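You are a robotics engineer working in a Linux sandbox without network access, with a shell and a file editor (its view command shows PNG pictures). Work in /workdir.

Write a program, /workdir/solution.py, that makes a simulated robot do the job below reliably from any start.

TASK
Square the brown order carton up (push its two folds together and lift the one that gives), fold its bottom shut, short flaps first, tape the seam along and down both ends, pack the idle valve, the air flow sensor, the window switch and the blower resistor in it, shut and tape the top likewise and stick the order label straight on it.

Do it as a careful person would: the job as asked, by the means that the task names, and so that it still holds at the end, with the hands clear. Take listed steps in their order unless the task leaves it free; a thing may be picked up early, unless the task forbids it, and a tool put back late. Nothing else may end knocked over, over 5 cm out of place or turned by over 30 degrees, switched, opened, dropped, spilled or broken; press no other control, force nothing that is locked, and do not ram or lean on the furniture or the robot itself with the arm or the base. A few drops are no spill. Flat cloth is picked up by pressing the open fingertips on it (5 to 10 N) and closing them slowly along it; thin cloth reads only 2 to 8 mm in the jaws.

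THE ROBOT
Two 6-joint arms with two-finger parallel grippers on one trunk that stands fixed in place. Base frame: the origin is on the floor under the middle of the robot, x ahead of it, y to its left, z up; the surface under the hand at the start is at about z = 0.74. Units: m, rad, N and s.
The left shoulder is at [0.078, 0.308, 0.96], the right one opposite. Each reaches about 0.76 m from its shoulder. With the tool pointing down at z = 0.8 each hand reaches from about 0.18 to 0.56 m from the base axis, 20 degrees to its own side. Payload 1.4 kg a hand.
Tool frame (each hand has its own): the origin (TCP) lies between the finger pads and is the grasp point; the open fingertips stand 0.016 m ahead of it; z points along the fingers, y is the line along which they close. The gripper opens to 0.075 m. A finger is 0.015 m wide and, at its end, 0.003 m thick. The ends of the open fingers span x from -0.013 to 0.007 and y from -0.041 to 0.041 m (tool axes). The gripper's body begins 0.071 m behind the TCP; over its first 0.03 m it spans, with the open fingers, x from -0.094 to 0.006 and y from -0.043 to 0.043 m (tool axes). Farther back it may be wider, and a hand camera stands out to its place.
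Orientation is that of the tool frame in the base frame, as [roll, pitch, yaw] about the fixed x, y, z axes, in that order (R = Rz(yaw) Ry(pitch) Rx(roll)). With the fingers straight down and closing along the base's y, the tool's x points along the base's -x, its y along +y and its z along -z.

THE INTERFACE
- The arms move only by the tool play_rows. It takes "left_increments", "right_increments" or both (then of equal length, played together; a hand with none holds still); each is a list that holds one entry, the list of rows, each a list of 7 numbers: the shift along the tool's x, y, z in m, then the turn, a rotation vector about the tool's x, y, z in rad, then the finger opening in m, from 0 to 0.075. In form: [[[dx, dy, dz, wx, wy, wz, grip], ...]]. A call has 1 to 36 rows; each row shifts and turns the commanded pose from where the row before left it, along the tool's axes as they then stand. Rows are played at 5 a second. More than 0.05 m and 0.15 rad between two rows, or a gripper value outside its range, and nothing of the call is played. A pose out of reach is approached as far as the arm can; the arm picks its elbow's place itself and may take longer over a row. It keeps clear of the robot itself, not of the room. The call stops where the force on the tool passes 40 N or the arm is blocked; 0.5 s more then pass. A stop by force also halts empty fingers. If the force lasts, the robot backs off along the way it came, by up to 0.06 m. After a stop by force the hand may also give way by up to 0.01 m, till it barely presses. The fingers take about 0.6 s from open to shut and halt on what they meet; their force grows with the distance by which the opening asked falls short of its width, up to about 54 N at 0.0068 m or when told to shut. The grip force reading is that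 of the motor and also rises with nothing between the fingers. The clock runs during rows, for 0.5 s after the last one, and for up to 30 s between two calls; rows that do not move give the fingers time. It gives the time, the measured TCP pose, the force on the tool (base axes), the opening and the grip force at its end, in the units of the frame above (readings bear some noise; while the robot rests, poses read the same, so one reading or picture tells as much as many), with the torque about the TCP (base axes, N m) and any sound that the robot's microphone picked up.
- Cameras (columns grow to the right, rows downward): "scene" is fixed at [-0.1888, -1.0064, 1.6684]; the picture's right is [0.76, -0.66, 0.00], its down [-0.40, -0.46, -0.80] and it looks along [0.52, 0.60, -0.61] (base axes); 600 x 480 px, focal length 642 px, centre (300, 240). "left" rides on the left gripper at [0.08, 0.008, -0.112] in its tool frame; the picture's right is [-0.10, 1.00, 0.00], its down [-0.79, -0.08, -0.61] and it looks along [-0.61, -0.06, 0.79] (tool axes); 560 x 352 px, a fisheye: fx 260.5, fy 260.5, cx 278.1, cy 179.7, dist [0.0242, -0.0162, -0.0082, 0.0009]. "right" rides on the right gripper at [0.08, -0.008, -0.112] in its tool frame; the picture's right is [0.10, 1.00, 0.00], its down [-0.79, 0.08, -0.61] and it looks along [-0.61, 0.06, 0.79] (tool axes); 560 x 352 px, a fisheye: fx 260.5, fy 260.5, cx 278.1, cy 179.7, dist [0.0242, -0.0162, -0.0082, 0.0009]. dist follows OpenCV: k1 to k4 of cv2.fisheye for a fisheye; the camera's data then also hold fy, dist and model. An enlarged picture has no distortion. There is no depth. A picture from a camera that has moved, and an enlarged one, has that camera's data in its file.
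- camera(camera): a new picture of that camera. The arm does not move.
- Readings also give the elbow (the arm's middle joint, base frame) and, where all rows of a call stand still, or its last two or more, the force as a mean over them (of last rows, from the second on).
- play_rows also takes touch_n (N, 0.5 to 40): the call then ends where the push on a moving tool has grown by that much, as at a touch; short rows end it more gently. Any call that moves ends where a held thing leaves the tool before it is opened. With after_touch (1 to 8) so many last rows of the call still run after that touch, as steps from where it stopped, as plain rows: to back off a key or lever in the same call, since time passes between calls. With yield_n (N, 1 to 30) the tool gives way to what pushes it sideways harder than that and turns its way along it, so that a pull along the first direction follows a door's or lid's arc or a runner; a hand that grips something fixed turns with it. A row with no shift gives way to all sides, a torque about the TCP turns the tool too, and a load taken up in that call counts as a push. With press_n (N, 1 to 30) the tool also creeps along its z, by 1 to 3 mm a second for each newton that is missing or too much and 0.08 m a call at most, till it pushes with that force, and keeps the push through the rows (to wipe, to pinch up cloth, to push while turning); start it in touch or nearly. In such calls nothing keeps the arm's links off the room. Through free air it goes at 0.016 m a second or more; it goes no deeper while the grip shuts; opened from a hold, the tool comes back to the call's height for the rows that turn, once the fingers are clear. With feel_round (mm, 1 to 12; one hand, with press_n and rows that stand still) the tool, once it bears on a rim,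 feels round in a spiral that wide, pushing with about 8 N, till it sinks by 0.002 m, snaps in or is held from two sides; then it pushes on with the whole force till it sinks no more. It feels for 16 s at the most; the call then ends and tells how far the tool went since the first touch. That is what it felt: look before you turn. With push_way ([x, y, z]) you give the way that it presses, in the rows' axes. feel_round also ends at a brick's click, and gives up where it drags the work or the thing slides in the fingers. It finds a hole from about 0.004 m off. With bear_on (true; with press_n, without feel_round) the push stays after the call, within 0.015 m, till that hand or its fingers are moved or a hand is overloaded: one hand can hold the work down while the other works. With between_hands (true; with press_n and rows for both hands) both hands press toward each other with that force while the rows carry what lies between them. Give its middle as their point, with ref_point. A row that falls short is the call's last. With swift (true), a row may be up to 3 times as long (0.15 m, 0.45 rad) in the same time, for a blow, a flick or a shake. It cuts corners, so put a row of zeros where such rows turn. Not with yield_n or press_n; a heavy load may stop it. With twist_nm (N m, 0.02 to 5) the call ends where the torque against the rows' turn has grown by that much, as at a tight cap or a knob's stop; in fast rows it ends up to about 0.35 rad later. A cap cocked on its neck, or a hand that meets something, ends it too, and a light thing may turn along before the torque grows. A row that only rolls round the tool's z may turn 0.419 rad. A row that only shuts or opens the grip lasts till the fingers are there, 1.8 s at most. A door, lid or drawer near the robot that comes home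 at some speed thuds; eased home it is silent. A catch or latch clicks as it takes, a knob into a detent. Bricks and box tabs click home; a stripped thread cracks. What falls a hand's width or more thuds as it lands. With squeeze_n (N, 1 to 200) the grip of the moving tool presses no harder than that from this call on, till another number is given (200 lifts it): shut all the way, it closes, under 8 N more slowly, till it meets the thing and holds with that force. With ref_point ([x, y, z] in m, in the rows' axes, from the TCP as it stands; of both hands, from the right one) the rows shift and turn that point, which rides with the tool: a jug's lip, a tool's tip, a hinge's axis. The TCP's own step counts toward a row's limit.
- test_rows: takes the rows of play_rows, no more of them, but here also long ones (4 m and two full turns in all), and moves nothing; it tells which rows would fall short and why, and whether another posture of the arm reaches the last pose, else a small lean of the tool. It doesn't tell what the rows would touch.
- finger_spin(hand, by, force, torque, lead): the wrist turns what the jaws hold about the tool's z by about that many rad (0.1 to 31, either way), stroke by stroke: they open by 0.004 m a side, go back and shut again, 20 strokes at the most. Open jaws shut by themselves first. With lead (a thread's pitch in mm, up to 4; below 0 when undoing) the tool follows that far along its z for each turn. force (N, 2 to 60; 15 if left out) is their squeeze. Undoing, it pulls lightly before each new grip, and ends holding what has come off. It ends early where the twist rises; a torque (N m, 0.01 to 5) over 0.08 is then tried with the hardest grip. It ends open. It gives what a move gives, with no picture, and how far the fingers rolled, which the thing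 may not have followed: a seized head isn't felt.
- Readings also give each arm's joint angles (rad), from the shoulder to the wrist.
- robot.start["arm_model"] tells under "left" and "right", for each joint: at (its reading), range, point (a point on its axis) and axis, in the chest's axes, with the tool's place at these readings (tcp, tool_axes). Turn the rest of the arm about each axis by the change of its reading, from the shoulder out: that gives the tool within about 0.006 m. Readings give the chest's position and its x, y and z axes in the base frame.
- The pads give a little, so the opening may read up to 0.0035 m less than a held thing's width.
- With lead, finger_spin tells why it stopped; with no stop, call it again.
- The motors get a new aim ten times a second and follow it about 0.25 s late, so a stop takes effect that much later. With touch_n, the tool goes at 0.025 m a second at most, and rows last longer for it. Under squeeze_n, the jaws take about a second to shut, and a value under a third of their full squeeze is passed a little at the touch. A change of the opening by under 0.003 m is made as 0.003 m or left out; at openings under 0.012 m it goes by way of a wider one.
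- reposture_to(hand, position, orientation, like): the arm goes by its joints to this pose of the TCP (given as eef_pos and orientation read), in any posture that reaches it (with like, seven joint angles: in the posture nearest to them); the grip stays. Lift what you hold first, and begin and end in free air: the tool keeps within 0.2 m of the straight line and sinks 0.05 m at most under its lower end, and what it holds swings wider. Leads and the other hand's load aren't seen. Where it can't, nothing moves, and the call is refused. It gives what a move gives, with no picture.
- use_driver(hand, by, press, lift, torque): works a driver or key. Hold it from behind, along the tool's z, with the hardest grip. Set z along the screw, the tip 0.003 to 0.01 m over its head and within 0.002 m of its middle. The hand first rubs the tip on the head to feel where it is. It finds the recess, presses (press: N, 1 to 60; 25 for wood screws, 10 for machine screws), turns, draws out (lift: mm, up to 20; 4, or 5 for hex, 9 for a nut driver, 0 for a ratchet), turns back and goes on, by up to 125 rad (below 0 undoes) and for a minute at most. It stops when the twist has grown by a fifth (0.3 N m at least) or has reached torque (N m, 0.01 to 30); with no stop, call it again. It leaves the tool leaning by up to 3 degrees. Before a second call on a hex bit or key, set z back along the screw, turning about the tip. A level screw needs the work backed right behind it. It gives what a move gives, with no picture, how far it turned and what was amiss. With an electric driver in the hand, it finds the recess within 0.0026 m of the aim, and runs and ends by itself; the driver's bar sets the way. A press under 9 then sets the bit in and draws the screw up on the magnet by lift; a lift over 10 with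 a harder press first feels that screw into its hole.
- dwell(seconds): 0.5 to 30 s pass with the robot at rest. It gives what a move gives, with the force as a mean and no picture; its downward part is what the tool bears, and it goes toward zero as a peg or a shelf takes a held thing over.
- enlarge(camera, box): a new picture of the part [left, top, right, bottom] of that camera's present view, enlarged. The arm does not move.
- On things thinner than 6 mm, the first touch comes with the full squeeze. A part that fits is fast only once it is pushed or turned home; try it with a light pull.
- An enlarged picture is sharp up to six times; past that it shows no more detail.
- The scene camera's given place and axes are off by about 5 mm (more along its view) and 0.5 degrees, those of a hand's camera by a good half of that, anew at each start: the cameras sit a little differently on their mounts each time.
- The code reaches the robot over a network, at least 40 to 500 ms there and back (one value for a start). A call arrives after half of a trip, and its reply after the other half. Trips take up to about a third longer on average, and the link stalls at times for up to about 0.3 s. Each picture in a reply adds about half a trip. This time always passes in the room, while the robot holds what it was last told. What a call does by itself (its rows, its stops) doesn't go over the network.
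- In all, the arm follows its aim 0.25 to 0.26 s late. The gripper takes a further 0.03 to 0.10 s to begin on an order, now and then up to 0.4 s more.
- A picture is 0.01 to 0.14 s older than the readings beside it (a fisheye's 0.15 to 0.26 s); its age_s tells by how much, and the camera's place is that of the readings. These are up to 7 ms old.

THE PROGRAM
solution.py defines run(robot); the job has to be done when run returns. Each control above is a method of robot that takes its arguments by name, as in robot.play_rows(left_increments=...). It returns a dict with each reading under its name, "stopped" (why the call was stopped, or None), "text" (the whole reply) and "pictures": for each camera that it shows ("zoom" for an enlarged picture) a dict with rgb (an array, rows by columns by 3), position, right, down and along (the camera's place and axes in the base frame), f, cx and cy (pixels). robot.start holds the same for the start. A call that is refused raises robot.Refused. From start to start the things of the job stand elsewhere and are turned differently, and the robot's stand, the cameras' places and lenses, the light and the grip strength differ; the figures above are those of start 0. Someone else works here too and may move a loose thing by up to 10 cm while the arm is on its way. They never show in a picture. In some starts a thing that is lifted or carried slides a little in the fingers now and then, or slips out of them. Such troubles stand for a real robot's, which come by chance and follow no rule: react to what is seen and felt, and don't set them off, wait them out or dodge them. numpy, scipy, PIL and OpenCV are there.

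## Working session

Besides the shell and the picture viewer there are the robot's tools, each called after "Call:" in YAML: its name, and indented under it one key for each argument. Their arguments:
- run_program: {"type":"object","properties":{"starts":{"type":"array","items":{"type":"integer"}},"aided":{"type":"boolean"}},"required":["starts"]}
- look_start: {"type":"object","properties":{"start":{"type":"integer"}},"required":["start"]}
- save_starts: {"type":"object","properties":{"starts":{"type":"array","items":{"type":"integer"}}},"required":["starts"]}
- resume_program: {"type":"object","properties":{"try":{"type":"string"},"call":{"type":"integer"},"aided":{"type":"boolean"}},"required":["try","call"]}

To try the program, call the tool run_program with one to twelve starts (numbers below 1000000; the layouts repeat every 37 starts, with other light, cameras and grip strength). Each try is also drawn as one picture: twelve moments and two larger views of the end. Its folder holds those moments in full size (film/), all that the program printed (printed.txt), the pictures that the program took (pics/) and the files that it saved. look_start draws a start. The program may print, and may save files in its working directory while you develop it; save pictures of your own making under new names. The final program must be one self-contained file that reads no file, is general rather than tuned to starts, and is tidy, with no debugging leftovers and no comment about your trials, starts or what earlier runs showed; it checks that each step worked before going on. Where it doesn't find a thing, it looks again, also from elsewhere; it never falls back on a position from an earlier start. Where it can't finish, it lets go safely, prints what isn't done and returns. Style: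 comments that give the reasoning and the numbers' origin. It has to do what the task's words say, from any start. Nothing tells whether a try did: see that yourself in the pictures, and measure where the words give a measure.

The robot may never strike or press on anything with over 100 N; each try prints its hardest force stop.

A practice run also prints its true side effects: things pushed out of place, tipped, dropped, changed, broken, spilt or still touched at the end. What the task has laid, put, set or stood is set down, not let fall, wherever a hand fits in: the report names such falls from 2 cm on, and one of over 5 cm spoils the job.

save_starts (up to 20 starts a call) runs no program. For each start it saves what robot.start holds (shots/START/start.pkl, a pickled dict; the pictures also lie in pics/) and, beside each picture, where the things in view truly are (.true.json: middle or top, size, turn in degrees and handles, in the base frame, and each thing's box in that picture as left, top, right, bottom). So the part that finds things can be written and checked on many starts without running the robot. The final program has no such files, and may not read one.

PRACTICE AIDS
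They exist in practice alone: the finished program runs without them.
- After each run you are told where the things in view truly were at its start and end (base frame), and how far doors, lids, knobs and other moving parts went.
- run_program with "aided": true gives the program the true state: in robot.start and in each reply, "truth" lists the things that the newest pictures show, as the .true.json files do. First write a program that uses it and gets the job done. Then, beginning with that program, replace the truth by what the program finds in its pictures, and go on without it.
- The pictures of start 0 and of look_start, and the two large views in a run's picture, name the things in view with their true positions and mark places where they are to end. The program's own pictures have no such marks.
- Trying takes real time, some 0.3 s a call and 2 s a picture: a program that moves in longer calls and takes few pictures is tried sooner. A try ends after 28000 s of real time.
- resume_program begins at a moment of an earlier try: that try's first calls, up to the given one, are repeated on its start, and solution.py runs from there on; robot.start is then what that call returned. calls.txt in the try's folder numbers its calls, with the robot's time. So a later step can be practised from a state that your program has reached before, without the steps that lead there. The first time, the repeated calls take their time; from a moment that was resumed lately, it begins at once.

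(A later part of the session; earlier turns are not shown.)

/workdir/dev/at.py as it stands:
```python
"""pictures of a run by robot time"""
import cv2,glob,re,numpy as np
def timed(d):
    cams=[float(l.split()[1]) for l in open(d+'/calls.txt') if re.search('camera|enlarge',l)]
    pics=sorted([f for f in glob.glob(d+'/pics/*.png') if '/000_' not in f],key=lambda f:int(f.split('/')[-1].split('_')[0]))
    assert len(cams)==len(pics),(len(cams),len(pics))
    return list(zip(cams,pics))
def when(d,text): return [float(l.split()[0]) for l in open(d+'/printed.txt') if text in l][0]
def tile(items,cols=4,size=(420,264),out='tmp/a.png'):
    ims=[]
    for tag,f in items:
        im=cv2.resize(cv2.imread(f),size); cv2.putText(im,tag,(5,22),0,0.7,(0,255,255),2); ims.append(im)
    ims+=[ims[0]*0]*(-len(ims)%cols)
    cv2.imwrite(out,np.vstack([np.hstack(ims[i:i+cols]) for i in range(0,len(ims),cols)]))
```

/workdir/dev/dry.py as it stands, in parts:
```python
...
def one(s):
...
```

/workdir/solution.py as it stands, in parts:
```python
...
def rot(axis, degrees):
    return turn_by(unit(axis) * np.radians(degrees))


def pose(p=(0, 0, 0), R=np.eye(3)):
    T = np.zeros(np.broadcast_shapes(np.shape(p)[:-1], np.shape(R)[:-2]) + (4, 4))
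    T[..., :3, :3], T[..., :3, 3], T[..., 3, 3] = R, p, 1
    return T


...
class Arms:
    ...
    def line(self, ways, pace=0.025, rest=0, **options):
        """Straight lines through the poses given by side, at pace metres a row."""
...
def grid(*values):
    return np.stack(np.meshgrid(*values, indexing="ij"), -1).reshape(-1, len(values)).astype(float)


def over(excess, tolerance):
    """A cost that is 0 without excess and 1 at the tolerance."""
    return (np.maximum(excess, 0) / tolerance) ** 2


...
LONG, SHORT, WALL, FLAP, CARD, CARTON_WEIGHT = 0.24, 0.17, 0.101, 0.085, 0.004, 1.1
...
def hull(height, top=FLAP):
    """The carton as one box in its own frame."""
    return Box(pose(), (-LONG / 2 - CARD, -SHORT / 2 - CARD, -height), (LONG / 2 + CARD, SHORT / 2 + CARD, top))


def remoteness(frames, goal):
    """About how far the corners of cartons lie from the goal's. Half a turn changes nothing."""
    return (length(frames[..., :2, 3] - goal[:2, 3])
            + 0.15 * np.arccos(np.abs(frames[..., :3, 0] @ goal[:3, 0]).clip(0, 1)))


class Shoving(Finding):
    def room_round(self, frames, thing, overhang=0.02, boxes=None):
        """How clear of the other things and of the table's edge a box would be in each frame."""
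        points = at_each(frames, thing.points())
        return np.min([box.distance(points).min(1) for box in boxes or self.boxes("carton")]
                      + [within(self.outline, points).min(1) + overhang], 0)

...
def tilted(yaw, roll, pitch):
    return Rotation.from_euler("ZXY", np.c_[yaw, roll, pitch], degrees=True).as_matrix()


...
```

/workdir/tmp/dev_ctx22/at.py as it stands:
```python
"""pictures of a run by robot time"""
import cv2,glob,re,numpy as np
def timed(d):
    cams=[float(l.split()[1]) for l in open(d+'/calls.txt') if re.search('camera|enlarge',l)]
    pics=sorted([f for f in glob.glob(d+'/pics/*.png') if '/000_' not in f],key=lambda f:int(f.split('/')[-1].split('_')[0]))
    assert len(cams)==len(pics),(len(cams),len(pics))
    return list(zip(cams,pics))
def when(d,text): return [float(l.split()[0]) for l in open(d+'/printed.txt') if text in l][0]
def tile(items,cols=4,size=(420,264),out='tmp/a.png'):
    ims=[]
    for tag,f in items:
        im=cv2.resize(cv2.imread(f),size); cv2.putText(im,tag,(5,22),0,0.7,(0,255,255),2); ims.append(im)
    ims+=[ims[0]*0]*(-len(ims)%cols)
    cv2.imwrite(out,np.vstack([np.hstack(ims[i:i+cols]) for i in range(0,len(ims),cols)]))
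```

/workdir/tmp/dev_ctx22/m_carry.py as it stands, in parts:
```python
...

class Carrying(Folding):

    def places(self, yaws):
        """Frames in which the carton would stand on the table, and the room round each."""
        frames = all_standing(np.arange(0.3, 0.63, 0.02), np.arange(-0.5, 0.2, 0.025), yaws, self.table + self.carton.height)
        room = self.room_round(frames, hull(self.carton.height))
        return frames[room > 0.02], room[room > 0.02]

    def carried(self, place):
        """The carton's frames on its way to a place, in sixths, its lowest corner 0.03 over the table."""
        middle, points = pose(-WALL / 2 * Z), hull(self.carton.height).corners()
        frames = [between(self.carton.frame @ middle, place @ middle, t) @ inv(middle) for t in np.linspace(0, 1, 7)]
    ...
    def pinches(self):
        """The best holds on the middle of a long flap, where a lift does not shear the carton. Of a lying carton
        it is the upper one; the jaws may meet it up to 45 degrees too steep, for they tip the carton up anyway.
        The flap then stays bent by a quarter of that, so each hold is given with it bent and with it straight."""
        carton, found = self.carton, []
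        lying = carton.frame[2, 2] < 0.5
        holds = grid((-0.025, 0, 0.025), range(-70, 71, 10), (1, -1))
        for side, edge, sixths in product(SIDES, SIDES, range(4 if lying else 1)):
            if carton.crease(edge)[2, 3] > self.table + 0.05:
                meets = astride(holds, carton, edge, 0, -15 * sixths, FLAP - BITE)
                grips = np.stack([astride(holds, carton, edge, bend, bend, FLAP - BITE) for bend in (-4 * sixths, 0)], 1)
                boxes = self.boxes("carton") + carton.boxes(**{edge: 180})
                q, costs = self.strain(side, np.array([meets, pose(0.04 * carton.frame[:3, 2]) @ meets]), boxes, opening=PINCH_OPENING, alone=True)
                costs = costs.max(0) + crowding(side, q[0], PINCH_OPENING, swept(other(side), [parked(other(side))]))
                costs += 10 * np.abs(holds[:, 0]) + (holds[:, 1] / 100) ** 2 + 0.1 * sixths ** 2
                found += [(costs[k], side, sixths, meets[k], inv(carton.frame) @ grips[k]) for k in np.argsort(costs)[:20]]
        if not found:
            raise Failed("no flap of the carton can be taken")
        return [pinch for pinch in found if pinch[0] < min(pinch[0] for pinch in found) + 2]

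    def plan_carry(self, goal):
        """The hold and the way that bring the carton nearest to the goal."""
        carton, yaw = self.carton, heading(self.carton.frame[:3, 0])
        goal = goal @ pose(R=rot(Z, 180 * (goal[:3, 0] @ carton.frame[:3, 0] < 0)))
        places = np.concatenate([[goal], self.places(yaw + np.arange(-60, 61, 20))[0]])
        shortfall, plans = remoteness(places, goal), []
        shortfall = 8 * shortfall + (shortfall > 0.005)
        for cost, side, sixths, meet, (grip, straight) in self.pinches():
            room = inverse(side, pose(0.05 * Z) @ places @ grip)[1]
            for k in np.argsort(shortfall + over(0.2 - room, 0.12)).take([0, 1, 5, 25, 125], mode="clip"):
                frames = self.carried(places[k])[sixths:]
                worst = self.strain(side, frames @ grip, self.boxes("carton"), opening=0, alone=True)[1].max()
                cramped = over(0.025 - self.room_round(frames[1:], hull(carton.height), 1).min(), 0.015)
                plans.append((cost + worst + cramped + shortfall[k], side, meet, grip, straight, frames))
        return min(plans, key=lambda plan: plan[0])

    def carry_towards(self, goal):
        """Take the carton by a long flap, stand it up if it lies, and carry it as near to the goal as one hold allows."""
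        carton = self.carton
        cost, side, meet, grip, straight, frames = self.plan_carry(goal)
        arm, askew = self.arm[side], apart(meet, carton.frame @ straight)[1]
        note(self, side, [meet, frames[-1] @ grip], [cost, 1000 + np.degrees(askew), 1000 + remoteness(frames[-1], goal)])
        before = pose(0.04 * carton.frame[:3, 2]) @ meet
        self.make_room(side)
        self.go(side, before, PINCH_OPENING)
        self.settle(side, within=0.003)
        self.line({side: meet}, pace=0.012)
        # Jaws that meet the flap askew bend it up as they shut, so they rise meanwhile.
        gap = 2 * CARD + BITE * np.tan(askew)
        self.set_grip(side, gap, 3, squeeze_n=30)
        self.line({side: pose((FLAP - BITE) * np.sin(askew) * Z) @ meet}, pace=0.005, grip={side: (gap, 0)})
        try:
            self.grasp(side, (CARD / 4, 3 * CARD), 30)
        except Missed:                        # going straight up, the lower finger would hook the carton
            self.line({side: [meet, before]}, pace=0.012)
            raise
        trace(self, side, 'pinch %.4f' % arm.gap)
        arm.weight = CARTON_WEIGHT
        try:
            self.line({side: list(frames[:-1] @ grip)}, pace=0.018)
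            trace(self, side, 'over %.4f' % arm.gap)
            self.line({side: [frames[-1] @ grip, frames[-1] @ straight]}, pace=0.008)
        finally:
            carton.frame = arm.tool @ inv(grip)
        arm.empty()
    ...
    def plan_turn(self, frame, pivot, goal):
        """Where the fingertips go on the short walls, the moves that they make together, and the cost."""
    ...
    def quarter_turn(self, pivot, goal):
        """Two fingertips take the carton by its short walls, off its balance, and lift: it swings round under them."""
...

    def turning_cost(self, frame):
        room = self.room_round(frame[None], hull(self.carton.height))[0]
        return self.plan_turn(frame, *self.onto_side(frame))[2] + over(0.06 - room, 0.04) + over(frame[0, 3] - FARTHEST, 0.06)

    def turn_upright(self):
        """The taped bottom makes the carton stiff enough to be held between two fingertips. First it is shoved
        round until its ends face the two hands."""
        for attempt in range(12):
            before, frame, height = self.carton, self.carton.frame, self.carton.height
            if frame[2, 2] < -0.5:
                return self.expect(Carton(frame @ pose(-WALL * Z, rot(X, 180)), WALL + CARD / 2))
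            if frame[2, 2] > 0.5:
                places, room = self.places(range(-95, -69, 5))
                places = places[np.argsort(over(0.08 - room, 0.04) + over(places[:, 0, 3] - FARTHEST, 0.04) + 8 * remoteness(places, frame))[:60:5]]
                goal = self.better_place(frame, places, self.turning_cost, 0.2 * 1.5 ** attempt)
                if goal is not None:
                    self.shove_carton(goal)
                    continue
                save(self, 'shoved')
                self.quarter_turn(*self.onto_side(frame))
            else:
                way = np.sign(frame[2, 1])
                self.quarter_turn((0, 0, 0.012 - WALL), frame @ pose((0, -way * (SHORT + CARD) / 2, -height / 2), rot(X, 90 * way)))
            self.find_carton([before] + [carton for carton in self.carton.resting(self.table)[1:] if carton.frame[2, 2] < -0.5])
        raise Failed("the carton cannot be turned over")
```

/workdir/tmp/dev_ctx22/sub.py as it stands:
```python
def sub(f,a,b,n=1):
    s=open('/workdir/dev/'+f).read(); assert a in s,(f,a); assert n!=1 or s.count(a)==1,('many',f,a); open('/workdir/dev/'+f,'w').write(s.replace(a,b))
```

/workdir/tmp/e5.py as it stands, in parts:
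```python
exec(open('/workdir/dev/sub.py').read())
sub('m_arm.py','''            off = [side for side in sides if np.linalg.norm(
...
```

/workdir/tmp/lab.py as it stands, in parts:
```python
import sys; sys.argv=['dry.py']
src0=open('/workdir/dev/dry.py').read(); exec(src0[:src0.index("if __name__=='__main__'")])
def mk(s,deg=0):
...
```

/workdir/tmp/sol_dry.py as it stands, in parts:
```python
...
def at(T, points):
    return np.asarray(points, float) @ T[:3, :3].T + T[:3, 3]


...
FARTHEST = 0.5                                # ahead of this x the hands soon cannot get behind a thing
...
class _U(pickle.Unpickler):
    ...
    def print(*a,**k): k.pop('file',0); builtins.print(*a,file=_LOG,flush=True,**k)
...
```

View /workdir/tmp/a.png

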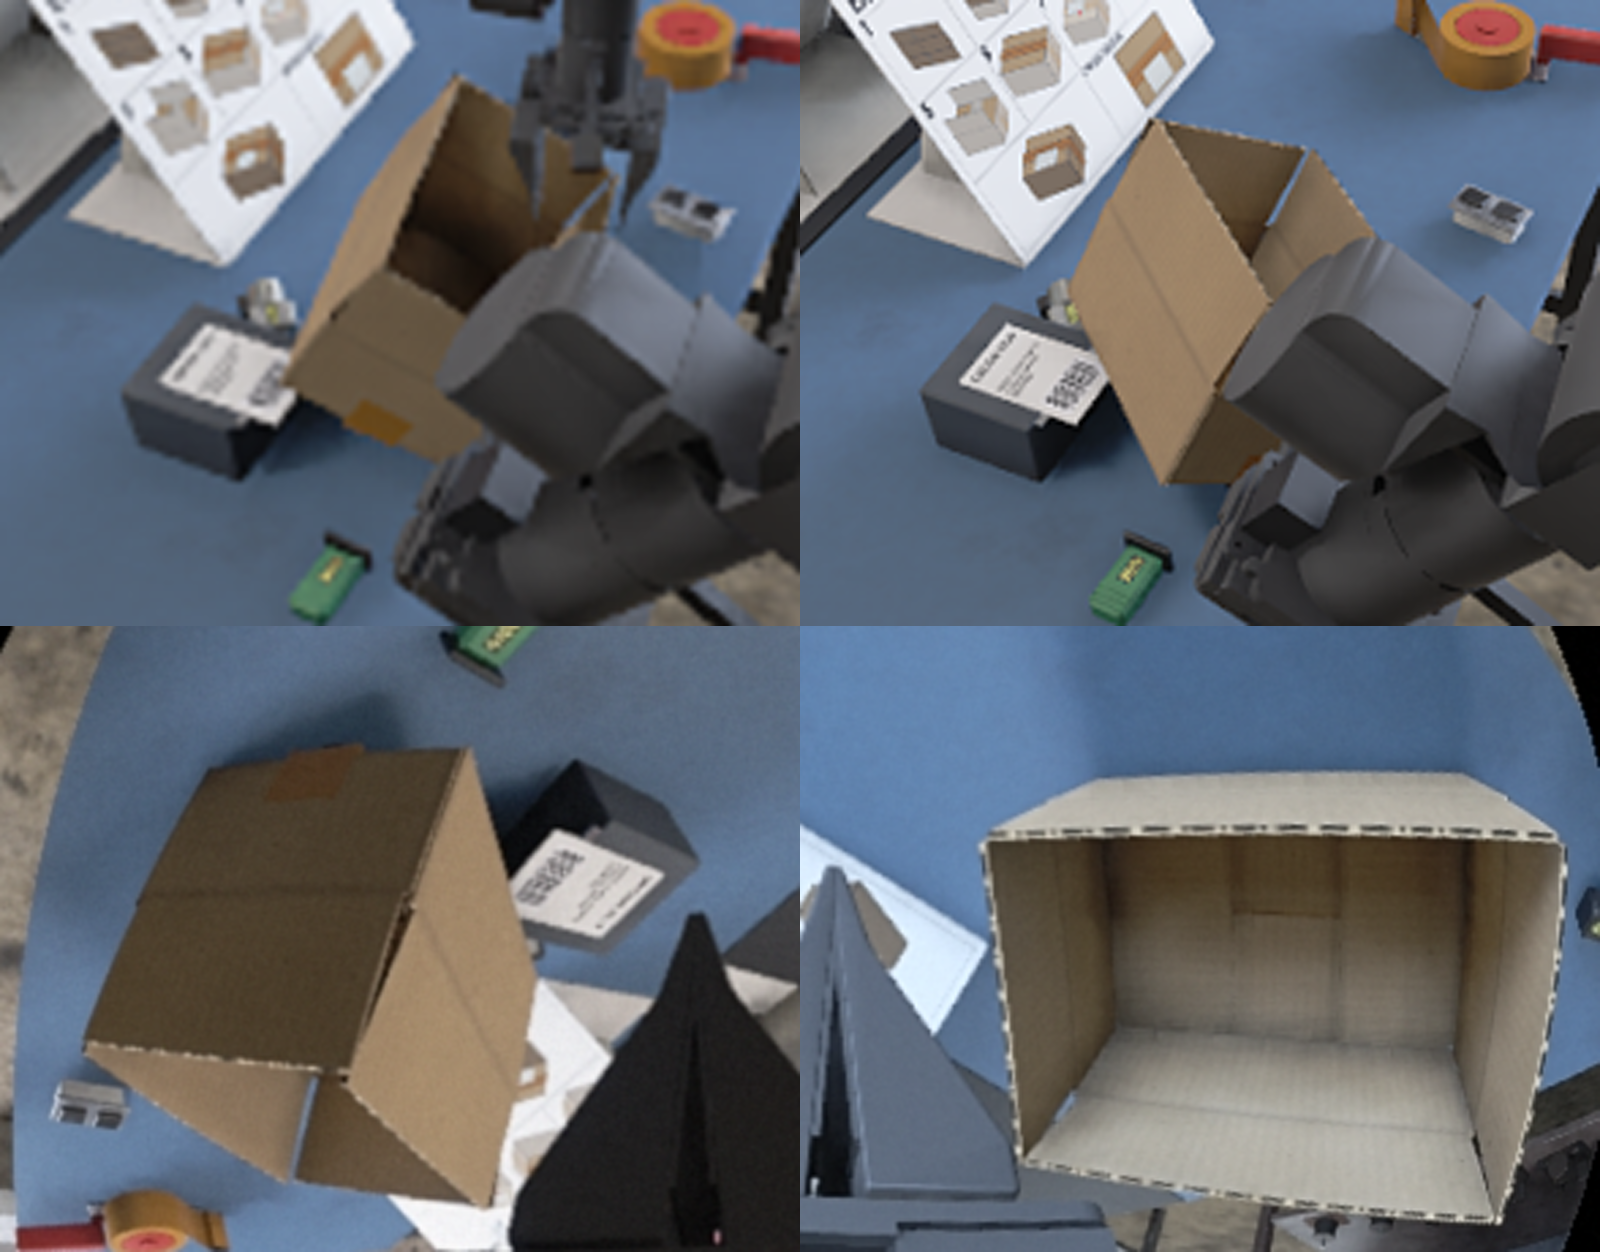

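```bash
cd /workdir && python3 -c "
exec(open('dev/at.py').read())
d='runs/124_start189'
T=timed(d)
items=[('%d %s'%(t,f.split('_')[-1][:-4]),f) for t,f in T if 735<t<890]
print(len(items))
tile(items[-16:])
d='runs/124_start191'
T=timed(d)
items=[('%d %s'%(t,f.split('_')[-1][:-4]),f) for t,f in T if 205<t<300 or 530<t<605]
print(len(items))
tile(items[:16],out='tmp/b.png')
"; grep -n "def room_round" -A22 dev/*.py | cut -d- -f3- ; grep -n "def better_place" -A14 dev/m_*.py | cut -d- -f3-; grep -n "def find_carton" -A60 dev/m_*.py | cut -d- -f3-
```

```text
12
8
dev/m_shove.py:29:    def room_round(self, frames, thing, overhang=0.02, boxes=None):
        """How clear of the other things and of the table's edge a box would be in each frame."""
        points = at_each(frames, thing.points())
        return np.min([box.distance(points).min(1) for box in boxes or self.boxes("carton")]
                      + [within(self.outline, points).min(1) + overhang], 0)

    def better_place(self, frame, places, cost_at, gain):
        """The nearby place that makes the next step easiest, if it gains that much over the present one."""
        now = cost_at(frame)
        costs = [cost_at(place) + 3 * remoteness(place, frame) for place in places if now > gain]
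        print('  cost here %.1f best %.1f' % (now, min(costs, default=now)))
        return places[np.argmin(costs)] if min(costs, default=now) < now - gain else None

    def shove_carton(self, goal):
        carton = self.carton
        carton.frame = self.shove(carton.frame, hull(carton.height, 0).placed(carton.frame), GYRATION, goal, self.solids["carton"])
        self.find_carton()

    def plan_shove(self, side, edge, inward, depth, moves, boxes):
        """The pose in which the shut fingers reach that deep past a point of an upper edge, and its cost."""
        R = attitudes(side, edge, range(-30, 61, 10), range(-60, 61, 15), range(-100, 101, 25))
        R = R[(rise(R, -inward) > -35) & (rise(R, Z) > 15)]
        tips, ridges = (ends @ np.swapaxes(R, 1, 2) for ends in (RIDGE_START, RIDGE_WAY))
dev/m_shove.py:35:    def better_place(self, frame, places, cost_at, gain):
        """The nearby place that makes the next step easiest, if it gains that much over the present one."""
        now = cost_at(frame)
        costs = [cost_at(place) + 3 * remoteness(place, frame) for place in places if now > gain]
        print('  cost here %.1f best %.1f' % (now, min(costs, default=now)))
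        return places[np.argmin(costs)] if min(costs, default=now) < now - gain else None

    def shove_carton(self, goal):
        carton = self.carton
        carton.frame = self.shove(carton.frame, hull(carton.height, 0).placed(carton.frame), GYRATION, goal, self.solids["carton"])
        self.find_carton()

    def plan_shove(self, side, edge, inward, depth, moves, boxes):
        """The pose in which the shut fingers reach that deep past a point of an upper edge, and its cost."""
        R = attitudes(side, edge, range(-30, 61, 10), range(-60, 61, 15), range(-100, 101, 25))
dev/m_find.py:98:    def find_carton(self, rivals=(), shear=2.5, **folded):
        """Put right where the carton stands and, till its flaps hold it, how far it is out of square. Rivals are other ways it may be.
        Gives how well its tape is seen, from -1 to 1."""
        self.carton.folded.update(folded)
        if self.taped or self.carton.folded[LEFT] >= 45:
            shear = self.carton.shear = 0
        self.solids["carton"] = [box for carton in (self.carton, *rivals) for box in carton.boxes()]
        for again in range(5):
            views = self.view_carton(again)
            for view in views:
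                view.hide_boxes(self.boxes("carton", "sheet", "trunk"), nearer=length(self.carton.middle - view.frame[:3, 3]) + 0.08)
            patches = patches_of(views, "card", self.carton.middle, 0.25)
            fits = [self.fit_carton(patches, carton, shear) for carton in (self.carton, *rivals)]
            # Its outline is much the same whichever side it lies on, but its tape and its opening tell.
            strips = [Patch(view, "tape", self.carton.middle, 0.25) for view in views if min(self.carton.folded.values()) == 90]

            def tape(carton, ends):
                return np.concatenate([[0], *(strip.under(carton.tape(strip.frame[:3, 3], ends)) for strip in strips)])

            scores = np.array([area * (1 + 0.06 * self.gapes(views, carton)) + tape(carton, False).sum() + 2 * tape(carton, True).sum()
                               for area, _, carton in fits])
            best = scores.argmax() if scores.max() > scores[0] + 0.012 * abs(fits[0][0]) else 0
            area, match, carton = fits[best]
            seen(self, views, carton, match); area < 6000 and print('  area', area); (rivals or strips) and print('  rivals', [(round(f[0]), round(float(self.gapes(views, f[2])), 1), round(tape(f[2], 0).sum()), round(tape(f[2], 1).sum()), round(float(agreement(tape(f[2], 0))), 2)) for f in fits])
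            # A few hundred pixels of brown floor are no carton, and one that seems to have its opening up has to show it.
            sure = area > 2500 and abs(carton.shear) < 30 and (again > 1 or carton.frame[2, 2] > -0.5 or self.gapes(views, carton) > 0)
            if sure and match > 0.88 - 0.04 * again:
                self.expect(carton)
                return agreement(tape(carton, False))
        raise Failed("the carton does not stand as it should")

    def find_table(self, views):
        blue = [cells for cells in blobs(fused(views, "thing", self.table) < -0.6, 0.03) if len(cells) * CELL ** 2 > 0.02]
        if not blue:
            raise Failed("the table is not in sight")
        self.outline = cv2.approxPolyDP(cv2.convexHull(np.float32(np.vstack(blue))), 0.008, True)[:, 0]
        self.on_table = within(self.outline, GROUND) > 0.004
        for view in views:
            view.mark_table(self.outline, self.table)

    def find_flat(self, views, level=0.0):
        """The flat carton, and from it the table's height where the views allow that."""
        cells = likest(blobs((fused(views, "card", self.table + 0.01) > 0.3) & self.on_table, 0.1), (0.41, 0.27), "flat carton")
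        guess = np.r_[rectangle(cells)[0], self.table]
        # The dark slots between the flaps lie 0.035 from the middle, away from the fold that gives.
        slots = grid(np.arange(-0.045, -0.025, 0.001), (-0.11, -0.09, -0.07, 0.07, 0.09, 0.11), [0.012]).reshape(-1, 6, 3)
        contrast = np.array([[np.ptp(view.sample(np.where(view.hidden, np.nan, view.light), at(standing(*guess), slots * (way, 1, 1)), np.nan), 0)
                              for view in views] for way in (1, -1)])
        guess[2] += 180 * (np.nanmedian(contrast[1]) > np.nanmedian(contrast[0]))
        found, _ = fit(patches_of(views, "card", guess[[0, 1, 3]], 0.27, 8),
                       lambda *place: corners_of(flat_boxes(standing(*place) @ pose(-SHORT / 2 * X))), guess, (0.006, 0.006, 1.5, level))
        self.table, self.flat = found[3], standing(*found) @ pose(-SHORT / 2 * X)
        self.solids["carton"] = flat_boxes(self.flat)

    def find_sheet(self, views):
        white = blobs((fused(views, "paper", self.table + 0.01) > 0.5) & self.on_table, 0.02)
        if not white:
            raise Failed("the instruction sheet is not in sight")
        # Its foot is the longest edge that faces the robot.
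        hull = cv2.approxPolyDP(cv2.convexHull(np.float32(white[0])), 0.015, True)[:, 0]
        edges = np.roll(hull, -1, 0) - hull
```

View /workdir/tmp/a.png

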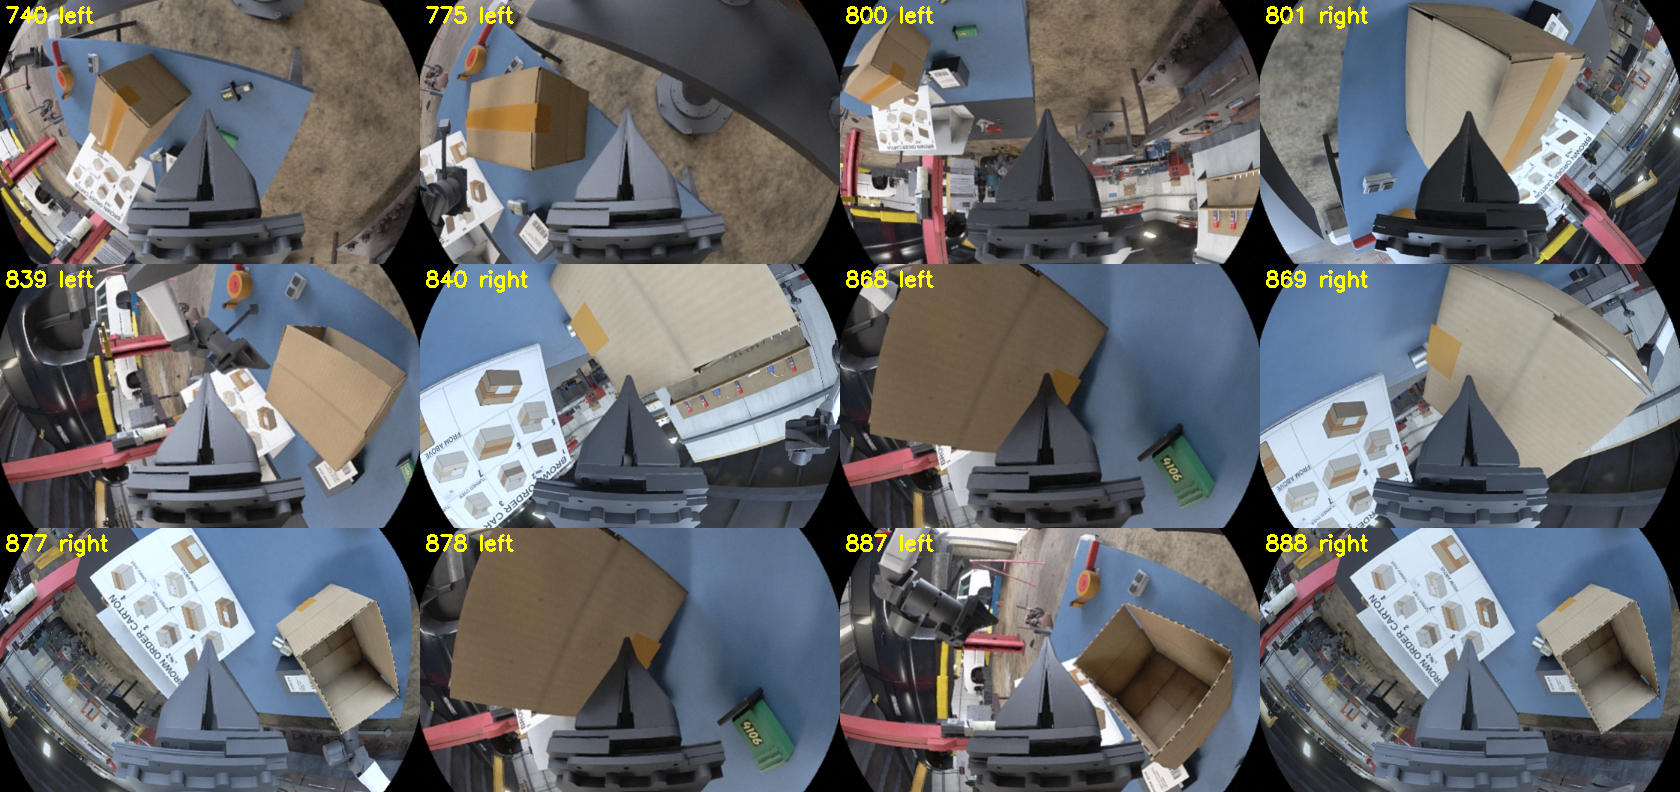

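View /workdir/tmp/b.png

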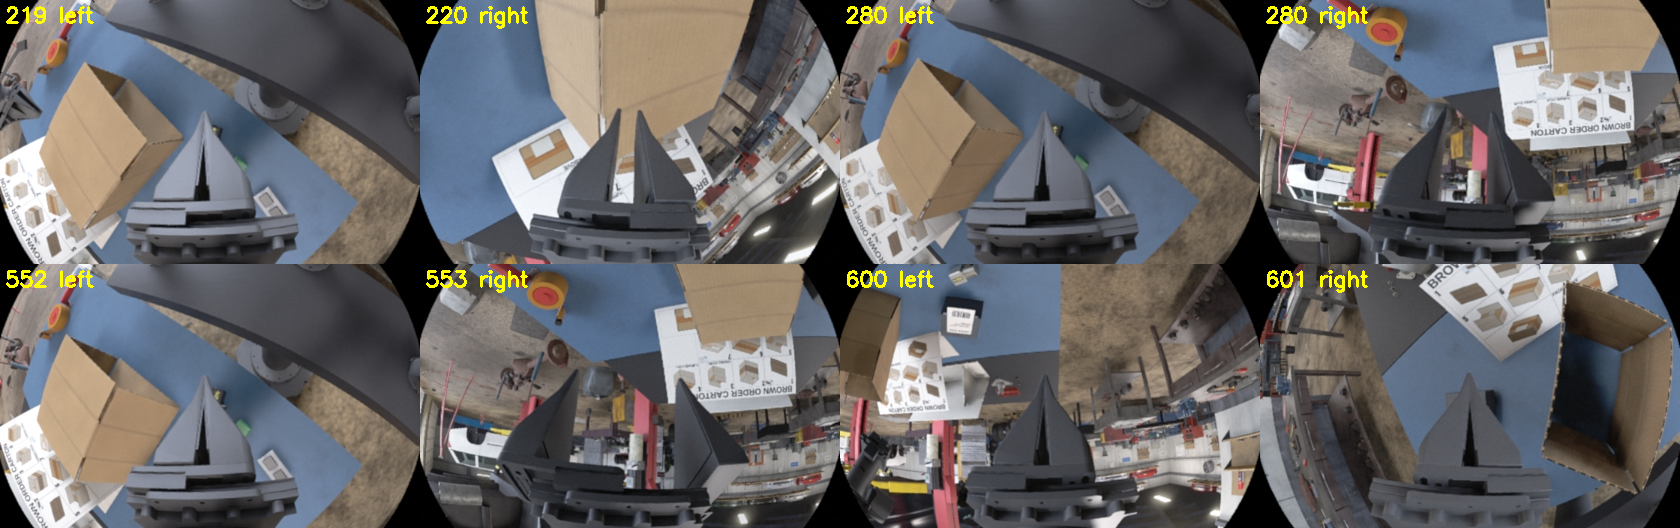

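```bash
cd /workdir && grep -n "def remoteness" -A8 solution.py; grep -n "^def hull" -A8 solution.py; grep -n "^def grid" -A6 solution.py; grep -n "^def over" -A6 solution.py; grep -n "^def pose" -A10 solution.py; grep -n "^def all_standing" -A8 solution.py; grep -n "gun_slips\|shunned" solution.py; grep -n "the seam is not taped yet" -B32 -A6 solution.py; cat dev/go.sh; grep -n "^BITE\|^FARTHEST" solution.py
```

```text
1389:def remoteness(frames, goal):
1390-    """About how far the corners of cartons lie from the goal's. Half a turn changes nothing."""
1391-    return (length(frames[..., :2, 3] - goal[:2, 3])
1392-            + 0.15 * np.arccos(np.abs(frames[..., :3, 0] @ goal[:3, 0]).clip(0, 1)))
1393-
1394-
1395-class Shoving(Finding):
1396-
1397-    def room_round(self, frames, thing, overhang=0.02, boxes=None):
1384:def hull(height, top=FLAP):
1385-    """The carton as one box in its own frame."""
1386-    return Box(pose(), (-LONG / 2 - CARD, -SHORT / 2 - CARD, -height), (LONG / 2 + CARD, SHORT / 2 + CARD, top))
1387-
1388-
1389-def remoteness(frames, goal):
1390-    """About how far the corners of cartons lie from the goal's. Half a turn changes nothing."""
1391-    return (length(frames[..., :2, 3] - goal[:2, 3])
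1392-            + 0.15 * np.arccos(np.abs(frames[..., :3, 0] @ goal[:3, 0]).clip(0, 1)))
486:def grid(*values):
487-    return np.stack(np.meshgrid(*values, indexing="ij"), -1).reshape(-1, len(values)).astype(float)
488-
489-
490-def over(excess, tolerance):
491-    """A cost that is 0 without excess and 1 at the tolerance."""
492-    return (np.maximum(excess, 0) / tolerance) ** 2
490:def over(excess, tolerance):
491-    """A cost that is 0 without excess and 1 at the tolerance."""
492-    return (np.maximum(excess, 0) / tolerance) ** 2
493-
494-
495-def attitudes(side, point, leans=range(-30, 81, 10), swings=range(-45, 46, 15), rolls=range(-105, 106, 15)):
496-    """Tool orientations near a point: leaning away from the shoulder, swung to the side and rolled (degrees)."""
63:def pose(p=(0, 0, 0), R=np.eye(3)):
64-    T = np.zeros(np.broadcast_shapes(np.shape(p)[:-1], np.shape(R)[:-2]) + (4, 4))
65-    T[..., :3, :3], T[..., :3, 3], T[..., 3, 3] = R, p, 1
66-    return T
67-
68-
69-def standing(x, y, yaw, z):
70-    return pose((x, y, z), rot(Z, yaw))
71-
72-
73-def inv(T):
1375:def all_standing(xs, ys, yaws, z):
1376-    x, y, yaw = grid(xs, ys, yaws).T
1377-    return pose(np.c_[x, y, 0 * x + z], frame_zx(Z, arm_plane(np.radians(yaw))[0]))
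1378-
1379-
1380-def at_each(frames, points):
1381-    return points @ np.swapaxes(frames[:, :3, :3], 1, 2) + frames[:, None, :3, 3]
1382-
1383-
547:        self.shunned = {side: [] for side in SIDES}  # postures that the arm did not get to: a new try takes another
575:        cost += sum(3 * (length((q - posture) * SWEEP) < 0.06) for posture in self.shunned[side])
682:                self.shunned[side].append(goal)
2124:    gun_slips = 0                             # how often it has not come up in the jaws
2199:        return np.maximum(*costs).reshape(len(places), -1) + (0.07 + 0.15 * self.gun_slips ** 2) * np.arange(len(grips))
2270:        self.gun_slips += 1
2274:        self.gun_slips -= 1
2402-        for k, lean in enumerate(CUT):
2403-            self.line({RIGHT: self.rolling((-OFF_WALL - 0.0015 * k, depth - 0.003 * (k + 1), lean))},
2404-                      pace=0.006, rest=1)
2405-            if self.heard.endswith("snap"):
2406-                break
2407-        self.swing((-0.155, depth - 0.01, 32), (-0.17, -0.04, 32))
2408-        self.line({LEFT: pose(0.04 * Z) @ self.arm[LEFT].aim}, pace=0.006, push={LEFT: 0 * Z})
2409-        return max(strip.count("rip") for strip in self.heard.split("snap")) >= RIPS
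2410-
2411-    def tape_seam(self):
2412-        """The tape only takes within half its width of the seam.
2413-        After two failures the gun is also aimed a little aside."""
2414-        for aside in (0, 0, 0.007, -0.007) * 3:
2415-            self.to_workplace(self.taping_costs)
2416-            self.look_for_gun()
2417-            if self.grip_costs(self.gun[None], TAPING_GRIP[None])[0, 0] > 1.5:
2418-                self.lay_gun_ready()
2419-            whole = False
2420-            try:
2421-                self.hold_flaps()
2422-                self.carton.frame = self.carton.frame @ pose(aside * Y)
2423-                self.take_gun(TAPING_GRIP)
2424-                whole = self.lay_strip()
2425-                self.lay_gun(self.gun)
2426-            except Missed as trouble:
2427-                self.report(trouble)
2428-                self.let_go()
2429-                self.look_for_gun()
2430-            sprung = Carton(self.carton.frame, self.carton.height, self.carton.shear, {**SHUT, LEFT: 45, RIGHT: 45})
2431-            if self.find_carton([sprung], **SHUT) > 0.3 and self.carton.folded == SHUT and whole:
2432-                self.taped = True
2433-                return
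2434:            self.report("the seam is not taped yet")
2435-        raise Failed("the tape does not take")
2436-
2437-
2438-# ------------------------------------------------------------------ packing
2439-# With its camera the hand is nearly as long as the carton. Only the right one reaches all of the
2440-# bottom, and only with some grips. So a part that it cannot take that way is first laid ready for it.
#!/bin/bash
# go.sh 'settings' : build the dev program
cd /workdir; echo "$1" | dev/mk.sh $(cat dev/mods) x_run
1372:FARTHEST = 0.5                                # ahead of this x the hands soon cannot get behind a thing
1726:BITE = 0.025                                  # how far the fingers reach over a flap's edge
```

```bash
cd /workdir && ls dev; sed -n '/^class Job/,$p' solution.py; grep -n "def save" -A25 dev/m_*.py dev/*.py | head -80
```

```text
at.py
base.py
dbg.py
dry.py
ends.py
go.sh
guard.py
kin.py
last.sh
lay.py
lf.py
lg.sh
m_arm.py
m_body.py
m_carry.py
m_carton.py
m_erect.py
m_eyes.py
m_find.py
m_fold.py
m_job.py
m_kin.py
m_label.py
m_pack.py
m_plan.py
m_shove.py
m_tape.py
m_things.py
m_view.py
mk.sh
mods
mont.py
off.py
old_twist.py
p.sh
seen.sh
sl.sh
strip.py
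stubs.py
sub.py
sum.sh
tp.py
worlds.pkl
wrap.py
x_fold.py
x_gun.py
x_run.py
class Job(Labelling):

    def steps(self):
        return [("finding the things", self.find_all),
                ("making room", self.clear_gun),
                ("squaring the carton up", self.square_up),
                ("standing it up", self.stand_up),
                ("folding the bottom", self.fold_flaps),
                ("taping the bottom", self.tape_seam),
                ("turning it over", self.turn_upright),
                ("packing the parts", self.pack),
                ("folding the top", self.fold_flaps),
                ("taping the top", self.tape_seam),
                ("putting the tape gun back", self.return_gun),
                ("laying the label on", self.stick_label),
                ("pressing the label down", self.smooth_label)]

    def persist(self, step):
        """After a mishap: let go, look at the carton, and go on with the step from how things then stand."""
        for _ in range(6):
            try:
                return step()
            except Missed as trouble:
                self.report(trouble)
                self.let_go()
                if self.gun is not None and "gun" not in self.solids:
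                    self.look_for_gun()
                if self.carton:
                    self.find_carton()
        step()


def run(robot):
    job = Job(robot)
    steps = job.steps()
    try:
        while steps:
            job.persist(steps[0][1])
            job.report("done " + steps.pop(0)[0])
    except Exception as trouble:              # whatever has gone wrong, the hands still have to let go
        print("Stopped: %s. Not done: %s." % (trouble, ", ".join(name for name, _ in steps)))
    job.let_go()
dev/base.py:13:    def save(s, name='state.pkl', **extra):
dev/base.py-14-        pickle.dump((s.cmd, s.aim, s.lead, s.bias, s.push, s.grip, extra), open(name, 'wb')); print('SAVED', name, 'after call', s.n - 1)
dev/base.py-15-    def load(s, name):
dev/base.py-16-        s.cmd, s.aim, s.lead, s.bias, s.push, s.grip, extra = pickle.load(open(name, 'rb')); return extra
dev/base.py-17-    def take(s, r):
dev/base.py-18-        s.r.update(r); s.n += 1
dev/base.py-19-        for t in r.get('truth', []): s.truth[t['name'].replace('brown order carton ', '')] = t
dev/base.py-20-        return r
dev/base.py-21-    def meas(s, h):
dev/base.py-22-        return pose(s.r[h + '_eef_pos'], Rot.from_euler('xyz', s.r[h + '_orientation']).as_matrix())
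dev/base.py-23-    def force(s, h): return np.array(s.r[h + '_ft_force'])
dev/base.py-24-    def play(s, paths, grips=None, push=None, **kw):
dev/base.py-25-        """paths: {hand: [T...]} dense"""
dev/base.py-26-        n = max(len(p) for p in paths.values())
dev/base.py-27-        for h, g in (grips or {}).items(): s.grip[h] = g
dev/base.py-28-        for h, p in paths.items():
dev/base.py-29-            m = [margin(h, T) for T in p]
dev/base.py-30-            if min(m) < 0.02: print('   !! margin', h, round(min(m), 3), ik(h, p[int(np.argmin(m))])[:2])
dev/base.py-31-        want = paths; paths = {}
dev/base.py-32-        for h, p in want.items():
dev/base.py-33-            q0 = ik(h, s.aim[h])[0]; paths[h] = []
dev/base.py-34-            f0 = s.push[h]; s.push[h] = np.asarray((push or {}).get(h, f0), float)
dev/base.py-35-            for k, T in enumerate(p):
dev/base.py-36-                q = ik(h, T)[0]
dev/base.py-37-                f = f0 + (s.push[h] - f0) * min(1, (k + 1) / max(1, len(p) - 1))
dev/base.py-38-                ff = torques(h, T, f, np.cross(.016 * T[:3, 2], f)) / STIFF
--
dev/dbg.py:51:def save(g, name='state', **extra):
dev/dbg.py-52-    import os
dev/dbg.py-53-    if os.path.exists(name + '.pkl'): name += '_%d' % NCALL[0]
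dev/dbg.py-54-    _P(open(name + '.pkl', 'wb')).dump(({k: v for k, v in g.__dict__.items() if k not in ('robot', 'patches')}, extra, NCALL[0])); print('SAVED', name, 'after call', NCALL[0], 't=%.0f' % g.readings['clock'])
dev/dbg.py-55-def load(g, run, name='state'):
dev/dbg.py-56-    d, extra, n = _U(open('/workdir/runs/%s/%s.pkl' % (run, name), 'rb')).load()
dev/dbg.py-57-    if hasattr(g, 'readings') and not globals().get('DRY'): d.pop('readings')
dev/dbg.py-58-    g.__dict__.update(d); NCALL[0] += n
dev/dbg.py-59-    for a in g.arm.values(): a.readings = g.readings
dev/dbg.py-60-    return extra
dev/dbg.py-61-def box_true(g,guess=None):
dev/dbg.py-62-    """box frame from the truth of whatever is in view: origin mid walls, x along, z bottom->top"""
dev/dbg.py-63-    TRUTH.clear()
dev/dbg.py-64-    for c in ('scene','left','right'): cam(g,c)
dev/dbg.py-65-    short = lambda k: ''.join(w[0] for w in k.split())
dev/dbg.py-66-    print('   t=%.1f' % g.readings['clock'], ' '.join('%s=%.0f' % (short(k), t['now']) for k, t in sorted(TRUTH.items(), key=lambda x: x[0].split()[::-1]) if 'now' in t and abs(t['now'])>2.5 and k not in ('back wall','right wall')),end='')
dev/dbg.py-67-    return box_of(TRUTH)
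dev/dbg.py-68-def box_of(TRUTH,show=1):
dev/dbg.py-69-    M={'left wall':None}
dev/dbg.py-70-    A=[];B=[]
dev/dbg.py-71-    for w,(x,y,h) in {'front':(0,.085,.0505),'back':(0,-.085,.0505),'left':(-.12,0,.0465),'right':(.12,0,.0465)}.items():
dev/dbg.py-72-        if w+' wall' in TRUTH: A.append([x,y,0]);B.append(TRUTH[w+' wall']['centre'])
dev/dbg.py-73-        for e,s in (('bottom',-1),('top',1)):
dev/dbg.py-74-            k='%s %s flap'%(w,e)
dev/dbg.py-75-            if k in TRUTH: A.append([x,y,s*h]);B.append(TRUTH[k]['pivot'])
dev/dbg.py-76-    A=np.array(A,float);B=np.array(B)
```

```bash
cd /workdir && cp -r dev tmp/dev_ctx23 && python3 - <<'E'
exec(open('/workdir/dev/sub.py').read())
sub('m_carry.py','''class Carrying(Folding):

''','''class Carrying(Folding):
    missed_holds = ()                         # since the last pinch that held: a new try prefers another

''')
sub('m_carry.py','''+ 0.1 * sixths ** 2
''','''+ 0.1 * sixths ** 2
                costs += 0.6 * self.missed_holds.count((side, sixths))
''')
sub('m_carry.py','''plans.append((cost + worst + cramped + shortfall[k], side, meet,''','''plans.append((cost + worst + cramped + shortfall[k], side, sixths, meet,''')
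sub('m_carry.py','''cost, side, meet, grip, straight, frames = self.plan_carry(goal)''','''cost, side, sixths, meet, grip, straight, frames = self.plan_carry(goal)''')
sub('m_carry.py','''            self.line({side: [meet, before]}, pace=0.012)
            raise
''','''            self.missed_holds += ((side, sixths),)
            self.line({side: [meet, before]}, pace=0.012)
            raise
        self.missed_holds = ()
''')
sub('m_carry.py','''    def turning_cost(self, frame):''','''    def onto_bottom(self, frame):
        """The pivot that stands a lying carton on its bottom, and where. If it has come to lie by other things,
        it is set down clear of them, or it would rest on them tilted."""
        height, way, steps = self.carton.height, np.sign(frame[2, 1]), np.linspace(-0.09, 0.09, 13)
        here = frame @ pose((0, -way * (SHORT + CARD) / 2, -height / 2), rot(X, 90 * way))
        places = pose(grid(steps, steps, [0])) @ here
        costs = over(0.04 - self.room_round(places, hull(height)), 0.02) + 15 * remoteness(places, here)
        return (0, 0, 0.012 - WALL), places[costs.argmin()]

    def turning_cost(self, frame):''')
sub('m_carry.py','''                way = np.sign(frame[2, 1])
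                self.quarter_turn((0, 0, 0.012 - WALL), frame @ pose((0, -way * (SHORT + CARD) / 2, -height / 2), rot(X, 90 * way)))
''','''                self.quarter_turn(*self.onto_bottom(frame))
''')
sub('m_carry.py','''before, frame, height = self.carton, self.carton.frame, self.carton.height''','''before, frame = self.carton, self.carton.frame''')
E
grep -n "plan_carry\|pinches()" dev/m_*.py; sed -n '/def turn_upright/,$p' dev/m_carry.py; grep -n "def points" -A8 solution.py; grep -n "    def boxes(self, \*" -A6 solution.py; nproc; sed -n 1,200p dev/dry.py | cut -c1-220 | head -120
```

```text
dev/m_carry.py:43:    def plan_carry(self, goal):
dev/m_carry.py:50:        for cost, side, sixths, meet, (grip, straight) in self.pinches():
dev/m_carry.py:62:        cost, side, sixths, meet, grip, straight, frames = self.plan_carry(goal)
dev/m_carry.py:97:        if self.packed or self.carton.folded[RIGHT] or self.carton.frame[2, 2] > 0.5 and self.pinches()[0][0] > 15:
    def turn_upright(self):
        """The taped bottom makes the carton stiff enough to be held between two fingertips. First it is shoved
        round until its ends face the two hands."""
        for attempt in range(12):
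            before, frame = self.carton, self.carton.frame
            if frame[2, 2] < -0.5:
                return self.expect(Carton(frame @ pose(-WALL * Z, rot(X, 180)), WALL + CARD / 2))
            if frame[2, 2] > 0.5:
                places, room = self.places(range(-95, -69, 5))
                places = places[np.argsort(over(0.08 - room, 0.04) + over(places[:, 0, 3] - FARTHEST, 0.04) + 8 * remoteness(places, frame))[:60:5]]
                goal = self.better_place(frame, places, self.turning_cost, 0.2 * 1.5 ** attempt)
                if goal is not None:
                    self.shove_carton(goal)
                    continue
                save(self, 'shoved')
                self.quarter_turn(*self.onto_side(frame))
            else:
                self.quarter_turn(*self.onto_bottom(frame))
            self.find_carton([before] + [carton for carton in self.carton.resting(self.table)[1:] if carton.frame[2, 2] < -0.5])
        raise Failed("the carton cannot be turned over")
472:    def points(self):
473-        return at(self.frame, grid(*(np.linspace(-1, 1, count) for count in (7, 5, 4))) * self.half)
474-
475-    def placed(self, frame):
476-        return Box(frame @ self.frame, -self.half, self.half)
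477-
478-
479-# The beam that carries both arms, and the mast behind them, as the scene camera shows them. The robot halts
480-# a hand that comes near the beam, and a moving hand sinks by 0.01 and more, so the beam is taken 0.02 higher.
549:    def boxes(self, *without):
550-        """All solids but these, given by name or as boxes."""
551-        return [box for name, boxes in self.solids.items() for box in boxes
552-                if name not in without and box not in without]
553-
554-    def gaps(self, side, q, boxes, opening=None, alone=False, load=None):
555-        """The centre of each ball of the arm and how clear it is of the table, the boxes and the other arm."""
--
1036:    def boxes(self, **angles):
1037-        boxes = []
1038-        for edge in INWARD:
1039-            crease, half = self.crease(edge), np.array([CARD, SHORT if edge in ENDS else LONG, 0]) / 2
1040-            depth = self.height - 2 * CARD * (edge in ENDS)
1041-            flap = crease @ pose(R=rot(Y, angles.get(edge, self.folded[edge])))
1042-            boxes += [Box(crease, -half - depth * Z, half), Box(flap, -half, half + FLAP * Z)]
2
"""dry.py [starts|all] [-v]: run solution.py on a purely kinematic robot with perception stubbed"""
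import os; os.environ['OMP_NUM_THREADS']=os.environ['OPENBLAS_NUM_THREADS']='1'
import pickle,sys,io,contextlib,traceback,time,copy,signal,multiprocessing as mp
src=open('/workdir/solution.py').read(); src=src[:src.index('import os as _os')] if 'import os as _os' in src else src
exec(compile(src,'/workdir/solution.py','exec'))
W=_U(open('/workdir/dev/worlds.pkl','rb')).load()
LOG=[];CLOCK=[0]
def call(self,control,**a):
    CLOCK[0]+=a.get('seconds',0)+.3+sum([.5+.2*len(a[k][0]) for k in a if k.endswith('increments')][:1]); self.readings['clock']=CLOCK[0]
    for h,arm in self.arm.items():
        T=forward(h,arm.q-arm.unread(arm.q)); self.readings[h+'_eef_pos']=T[:3,3]; self.readings[h+'_orientation']=Rotation.from_matrix(T[:3,:3]).as_euler('xyz'); self.readings[h+'_finger_gap']=arm.grip
    return dict(self.readings,stopped=None,text='heard: rip, rip',pictures=dict(self.robot.start['pictures'],zoom=self.robot.start['pictures']['scene']))
Arms.call=call; save=lambda g,name='',**k:LOG.append('[%s]'%name); TRACE=0
trace=rep=angles=zoomat=hzoom=lambda *a,**k:None
def note(g,side,way,costs): LOG.append('%s%s %.1f'%(sys._getframe(1).f_code.co_name[:6],side[0].upper(),min(costs)))
play0=Arms.play
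def play(self,paths,**k):
    for h,p in paths.items():
        q,m=inverse(h,forward(h,np.array(p)))
        if m.min()<.0: LOG.append('LOW(%s %s %.2f)'%([f.name for f in traceback.extract_stack() if f.name not in ('play','line','stay','go')][-1],h[0],m.min()))
    return play0(self,paths,**k)
Arms.play=play
exec(open('/workdir/dev/stubs.py').read())
def turned(w,deg):
    w=copy.deepcopy(w); T=pose(R=rot(Z,deg))
    for k in ('flat','gun','label'): w[k]=T@w[k]
    w['outline']=w['outline']@T[:2,:2].T
    w['solids']={n:bs if n=='trunk' else [b.placed(T) for b in bs] for n,bs in w['solids'].items()}
    w['solids']['trunk']=TRUNK
    return w
def one(s):
    class Fake:
        start=pickle.load(open('/workdir/shots/%d/start.pkl'%s,'rb')); world=turned(W[s],float(os.environ.get('ROT',0)))
        class Refused(Exception): pass
    LOG.clear();CLOCK[0]=41;t=time.time();out=io.StringIO();signal.signal(signal.SIGALRM,lambda *a:1/0);signal.alarm(500)
    try:
        with contextlib.redirect_stdout(out): run(Fake())
        end='ok'
    except Failed as e: end='FAILED '+str(e)+' in '+'>'.join(f.name for f in traceback.extract_tb(e.__traceback__)[2:])
    except Exception: end=traceback.format_exc()[-400:]
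    signal.alarm(0)
    log=LOG if '-v' in sys.argv else [l for l in LOG if not l.split()[-1].replace('.','').replace('-','').isdigit() and l[0]!='[' or l[0]!='[' and float(l.split()[-1])>float(os.environ.get('OVER',2))]
    return '%d: %s => %s (sim %.0f cpu %.0f)'%(s,', '.join(log),end,CLOCK[0],time.time()-t)+('\n'+out.getvalue() if '-p' in sys.argv else '')
if __name__=='__main__':
    a=[x for x in sys.argv[1:] if x[0]!='-']; starts=range(37) if a==['all'] else [int(x) for x in a] or [12]
    with mp.Pool(2) as p:
        for r in p.imap(one,starts): print(r,flush=True)
```

```bash
cd /workdir && python3 - <<'E'
exec(open('/workdir/dev/sub.py').read())
sub('m_carry.py','''        costs = over(0.04 - self.room_round(places, hull(height)), 0.02) + 15 * remoteness(places, here)
        return (0, 0, 0.012 - WALL), places[costs.argmin()]
''','''        costs = over(0.04 - self.room_round(places, hull(height)), 0.02) + over(places[:, 0, 3] - FARTHEST, 0.06)
        return (0, 0, 0.012 - WALL), places[np.argmin(costs + 15 * remoteness(places, here))]
''')
E
cat dev/last.sh | head -5; dev/go.sh "" ; cat > tmp/t_bottom.py <<'E'
import sys; sys.argv=['x']
src0=open('/workdir/dev/dry.py').read(); exec(src0[:src0.index("if __name__")])
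orig=Carrying.onto_bottom
def ob(self,frame):
    for d in [(0,0),(0.03,0.02),(0.06,0.03),(0.09,0.05),(0.12,0.05),(-0.08,0),(0,-0.1),(0,0.1)]:
        f=pose((*d,0))@frame; way=np.sign(f[2,1]); h=self.carton.height
        here=f@pose((0, -way * (SHORT + CARD) / 2, -h / 2), rot(X, 90 * way))
        p,g=orig(self,f)
        r=self.room_round(np.array([here,g]),hull(h))
        print(d,here[:2,3].round(3),(g-here)[:3,3].round(3),r.round(3),'cost %.1f -> %.1f'%(self.plan_turn(f,p,here)[2],self.plan_turn(f,p,g)[2]),file=sys.stderr)
    raise SystemExit
Carrying.onto_bottom=ob
print(one(4))
E
time python3 tmp/t_bottom.py
```

```text
#!/bin/bash
# last.sh [pattern] [cols] [scale] [tailN] : montage of the newest run's pictures
cd /workdir; d=${D:-$(ls -d runs/* | sort -V | tail -1)}; python3 dev/mont.py ${O:-tmp/a.png} ${2:-3} ${3:-1} $(ls $d/pics/*.png | sort -V | grep -v /000_ | grep -E "${1:-.}" | tail -${4:-12}); echo $d
real	0m46.381s
user	0m44.497s
sys	0m1.832s
```

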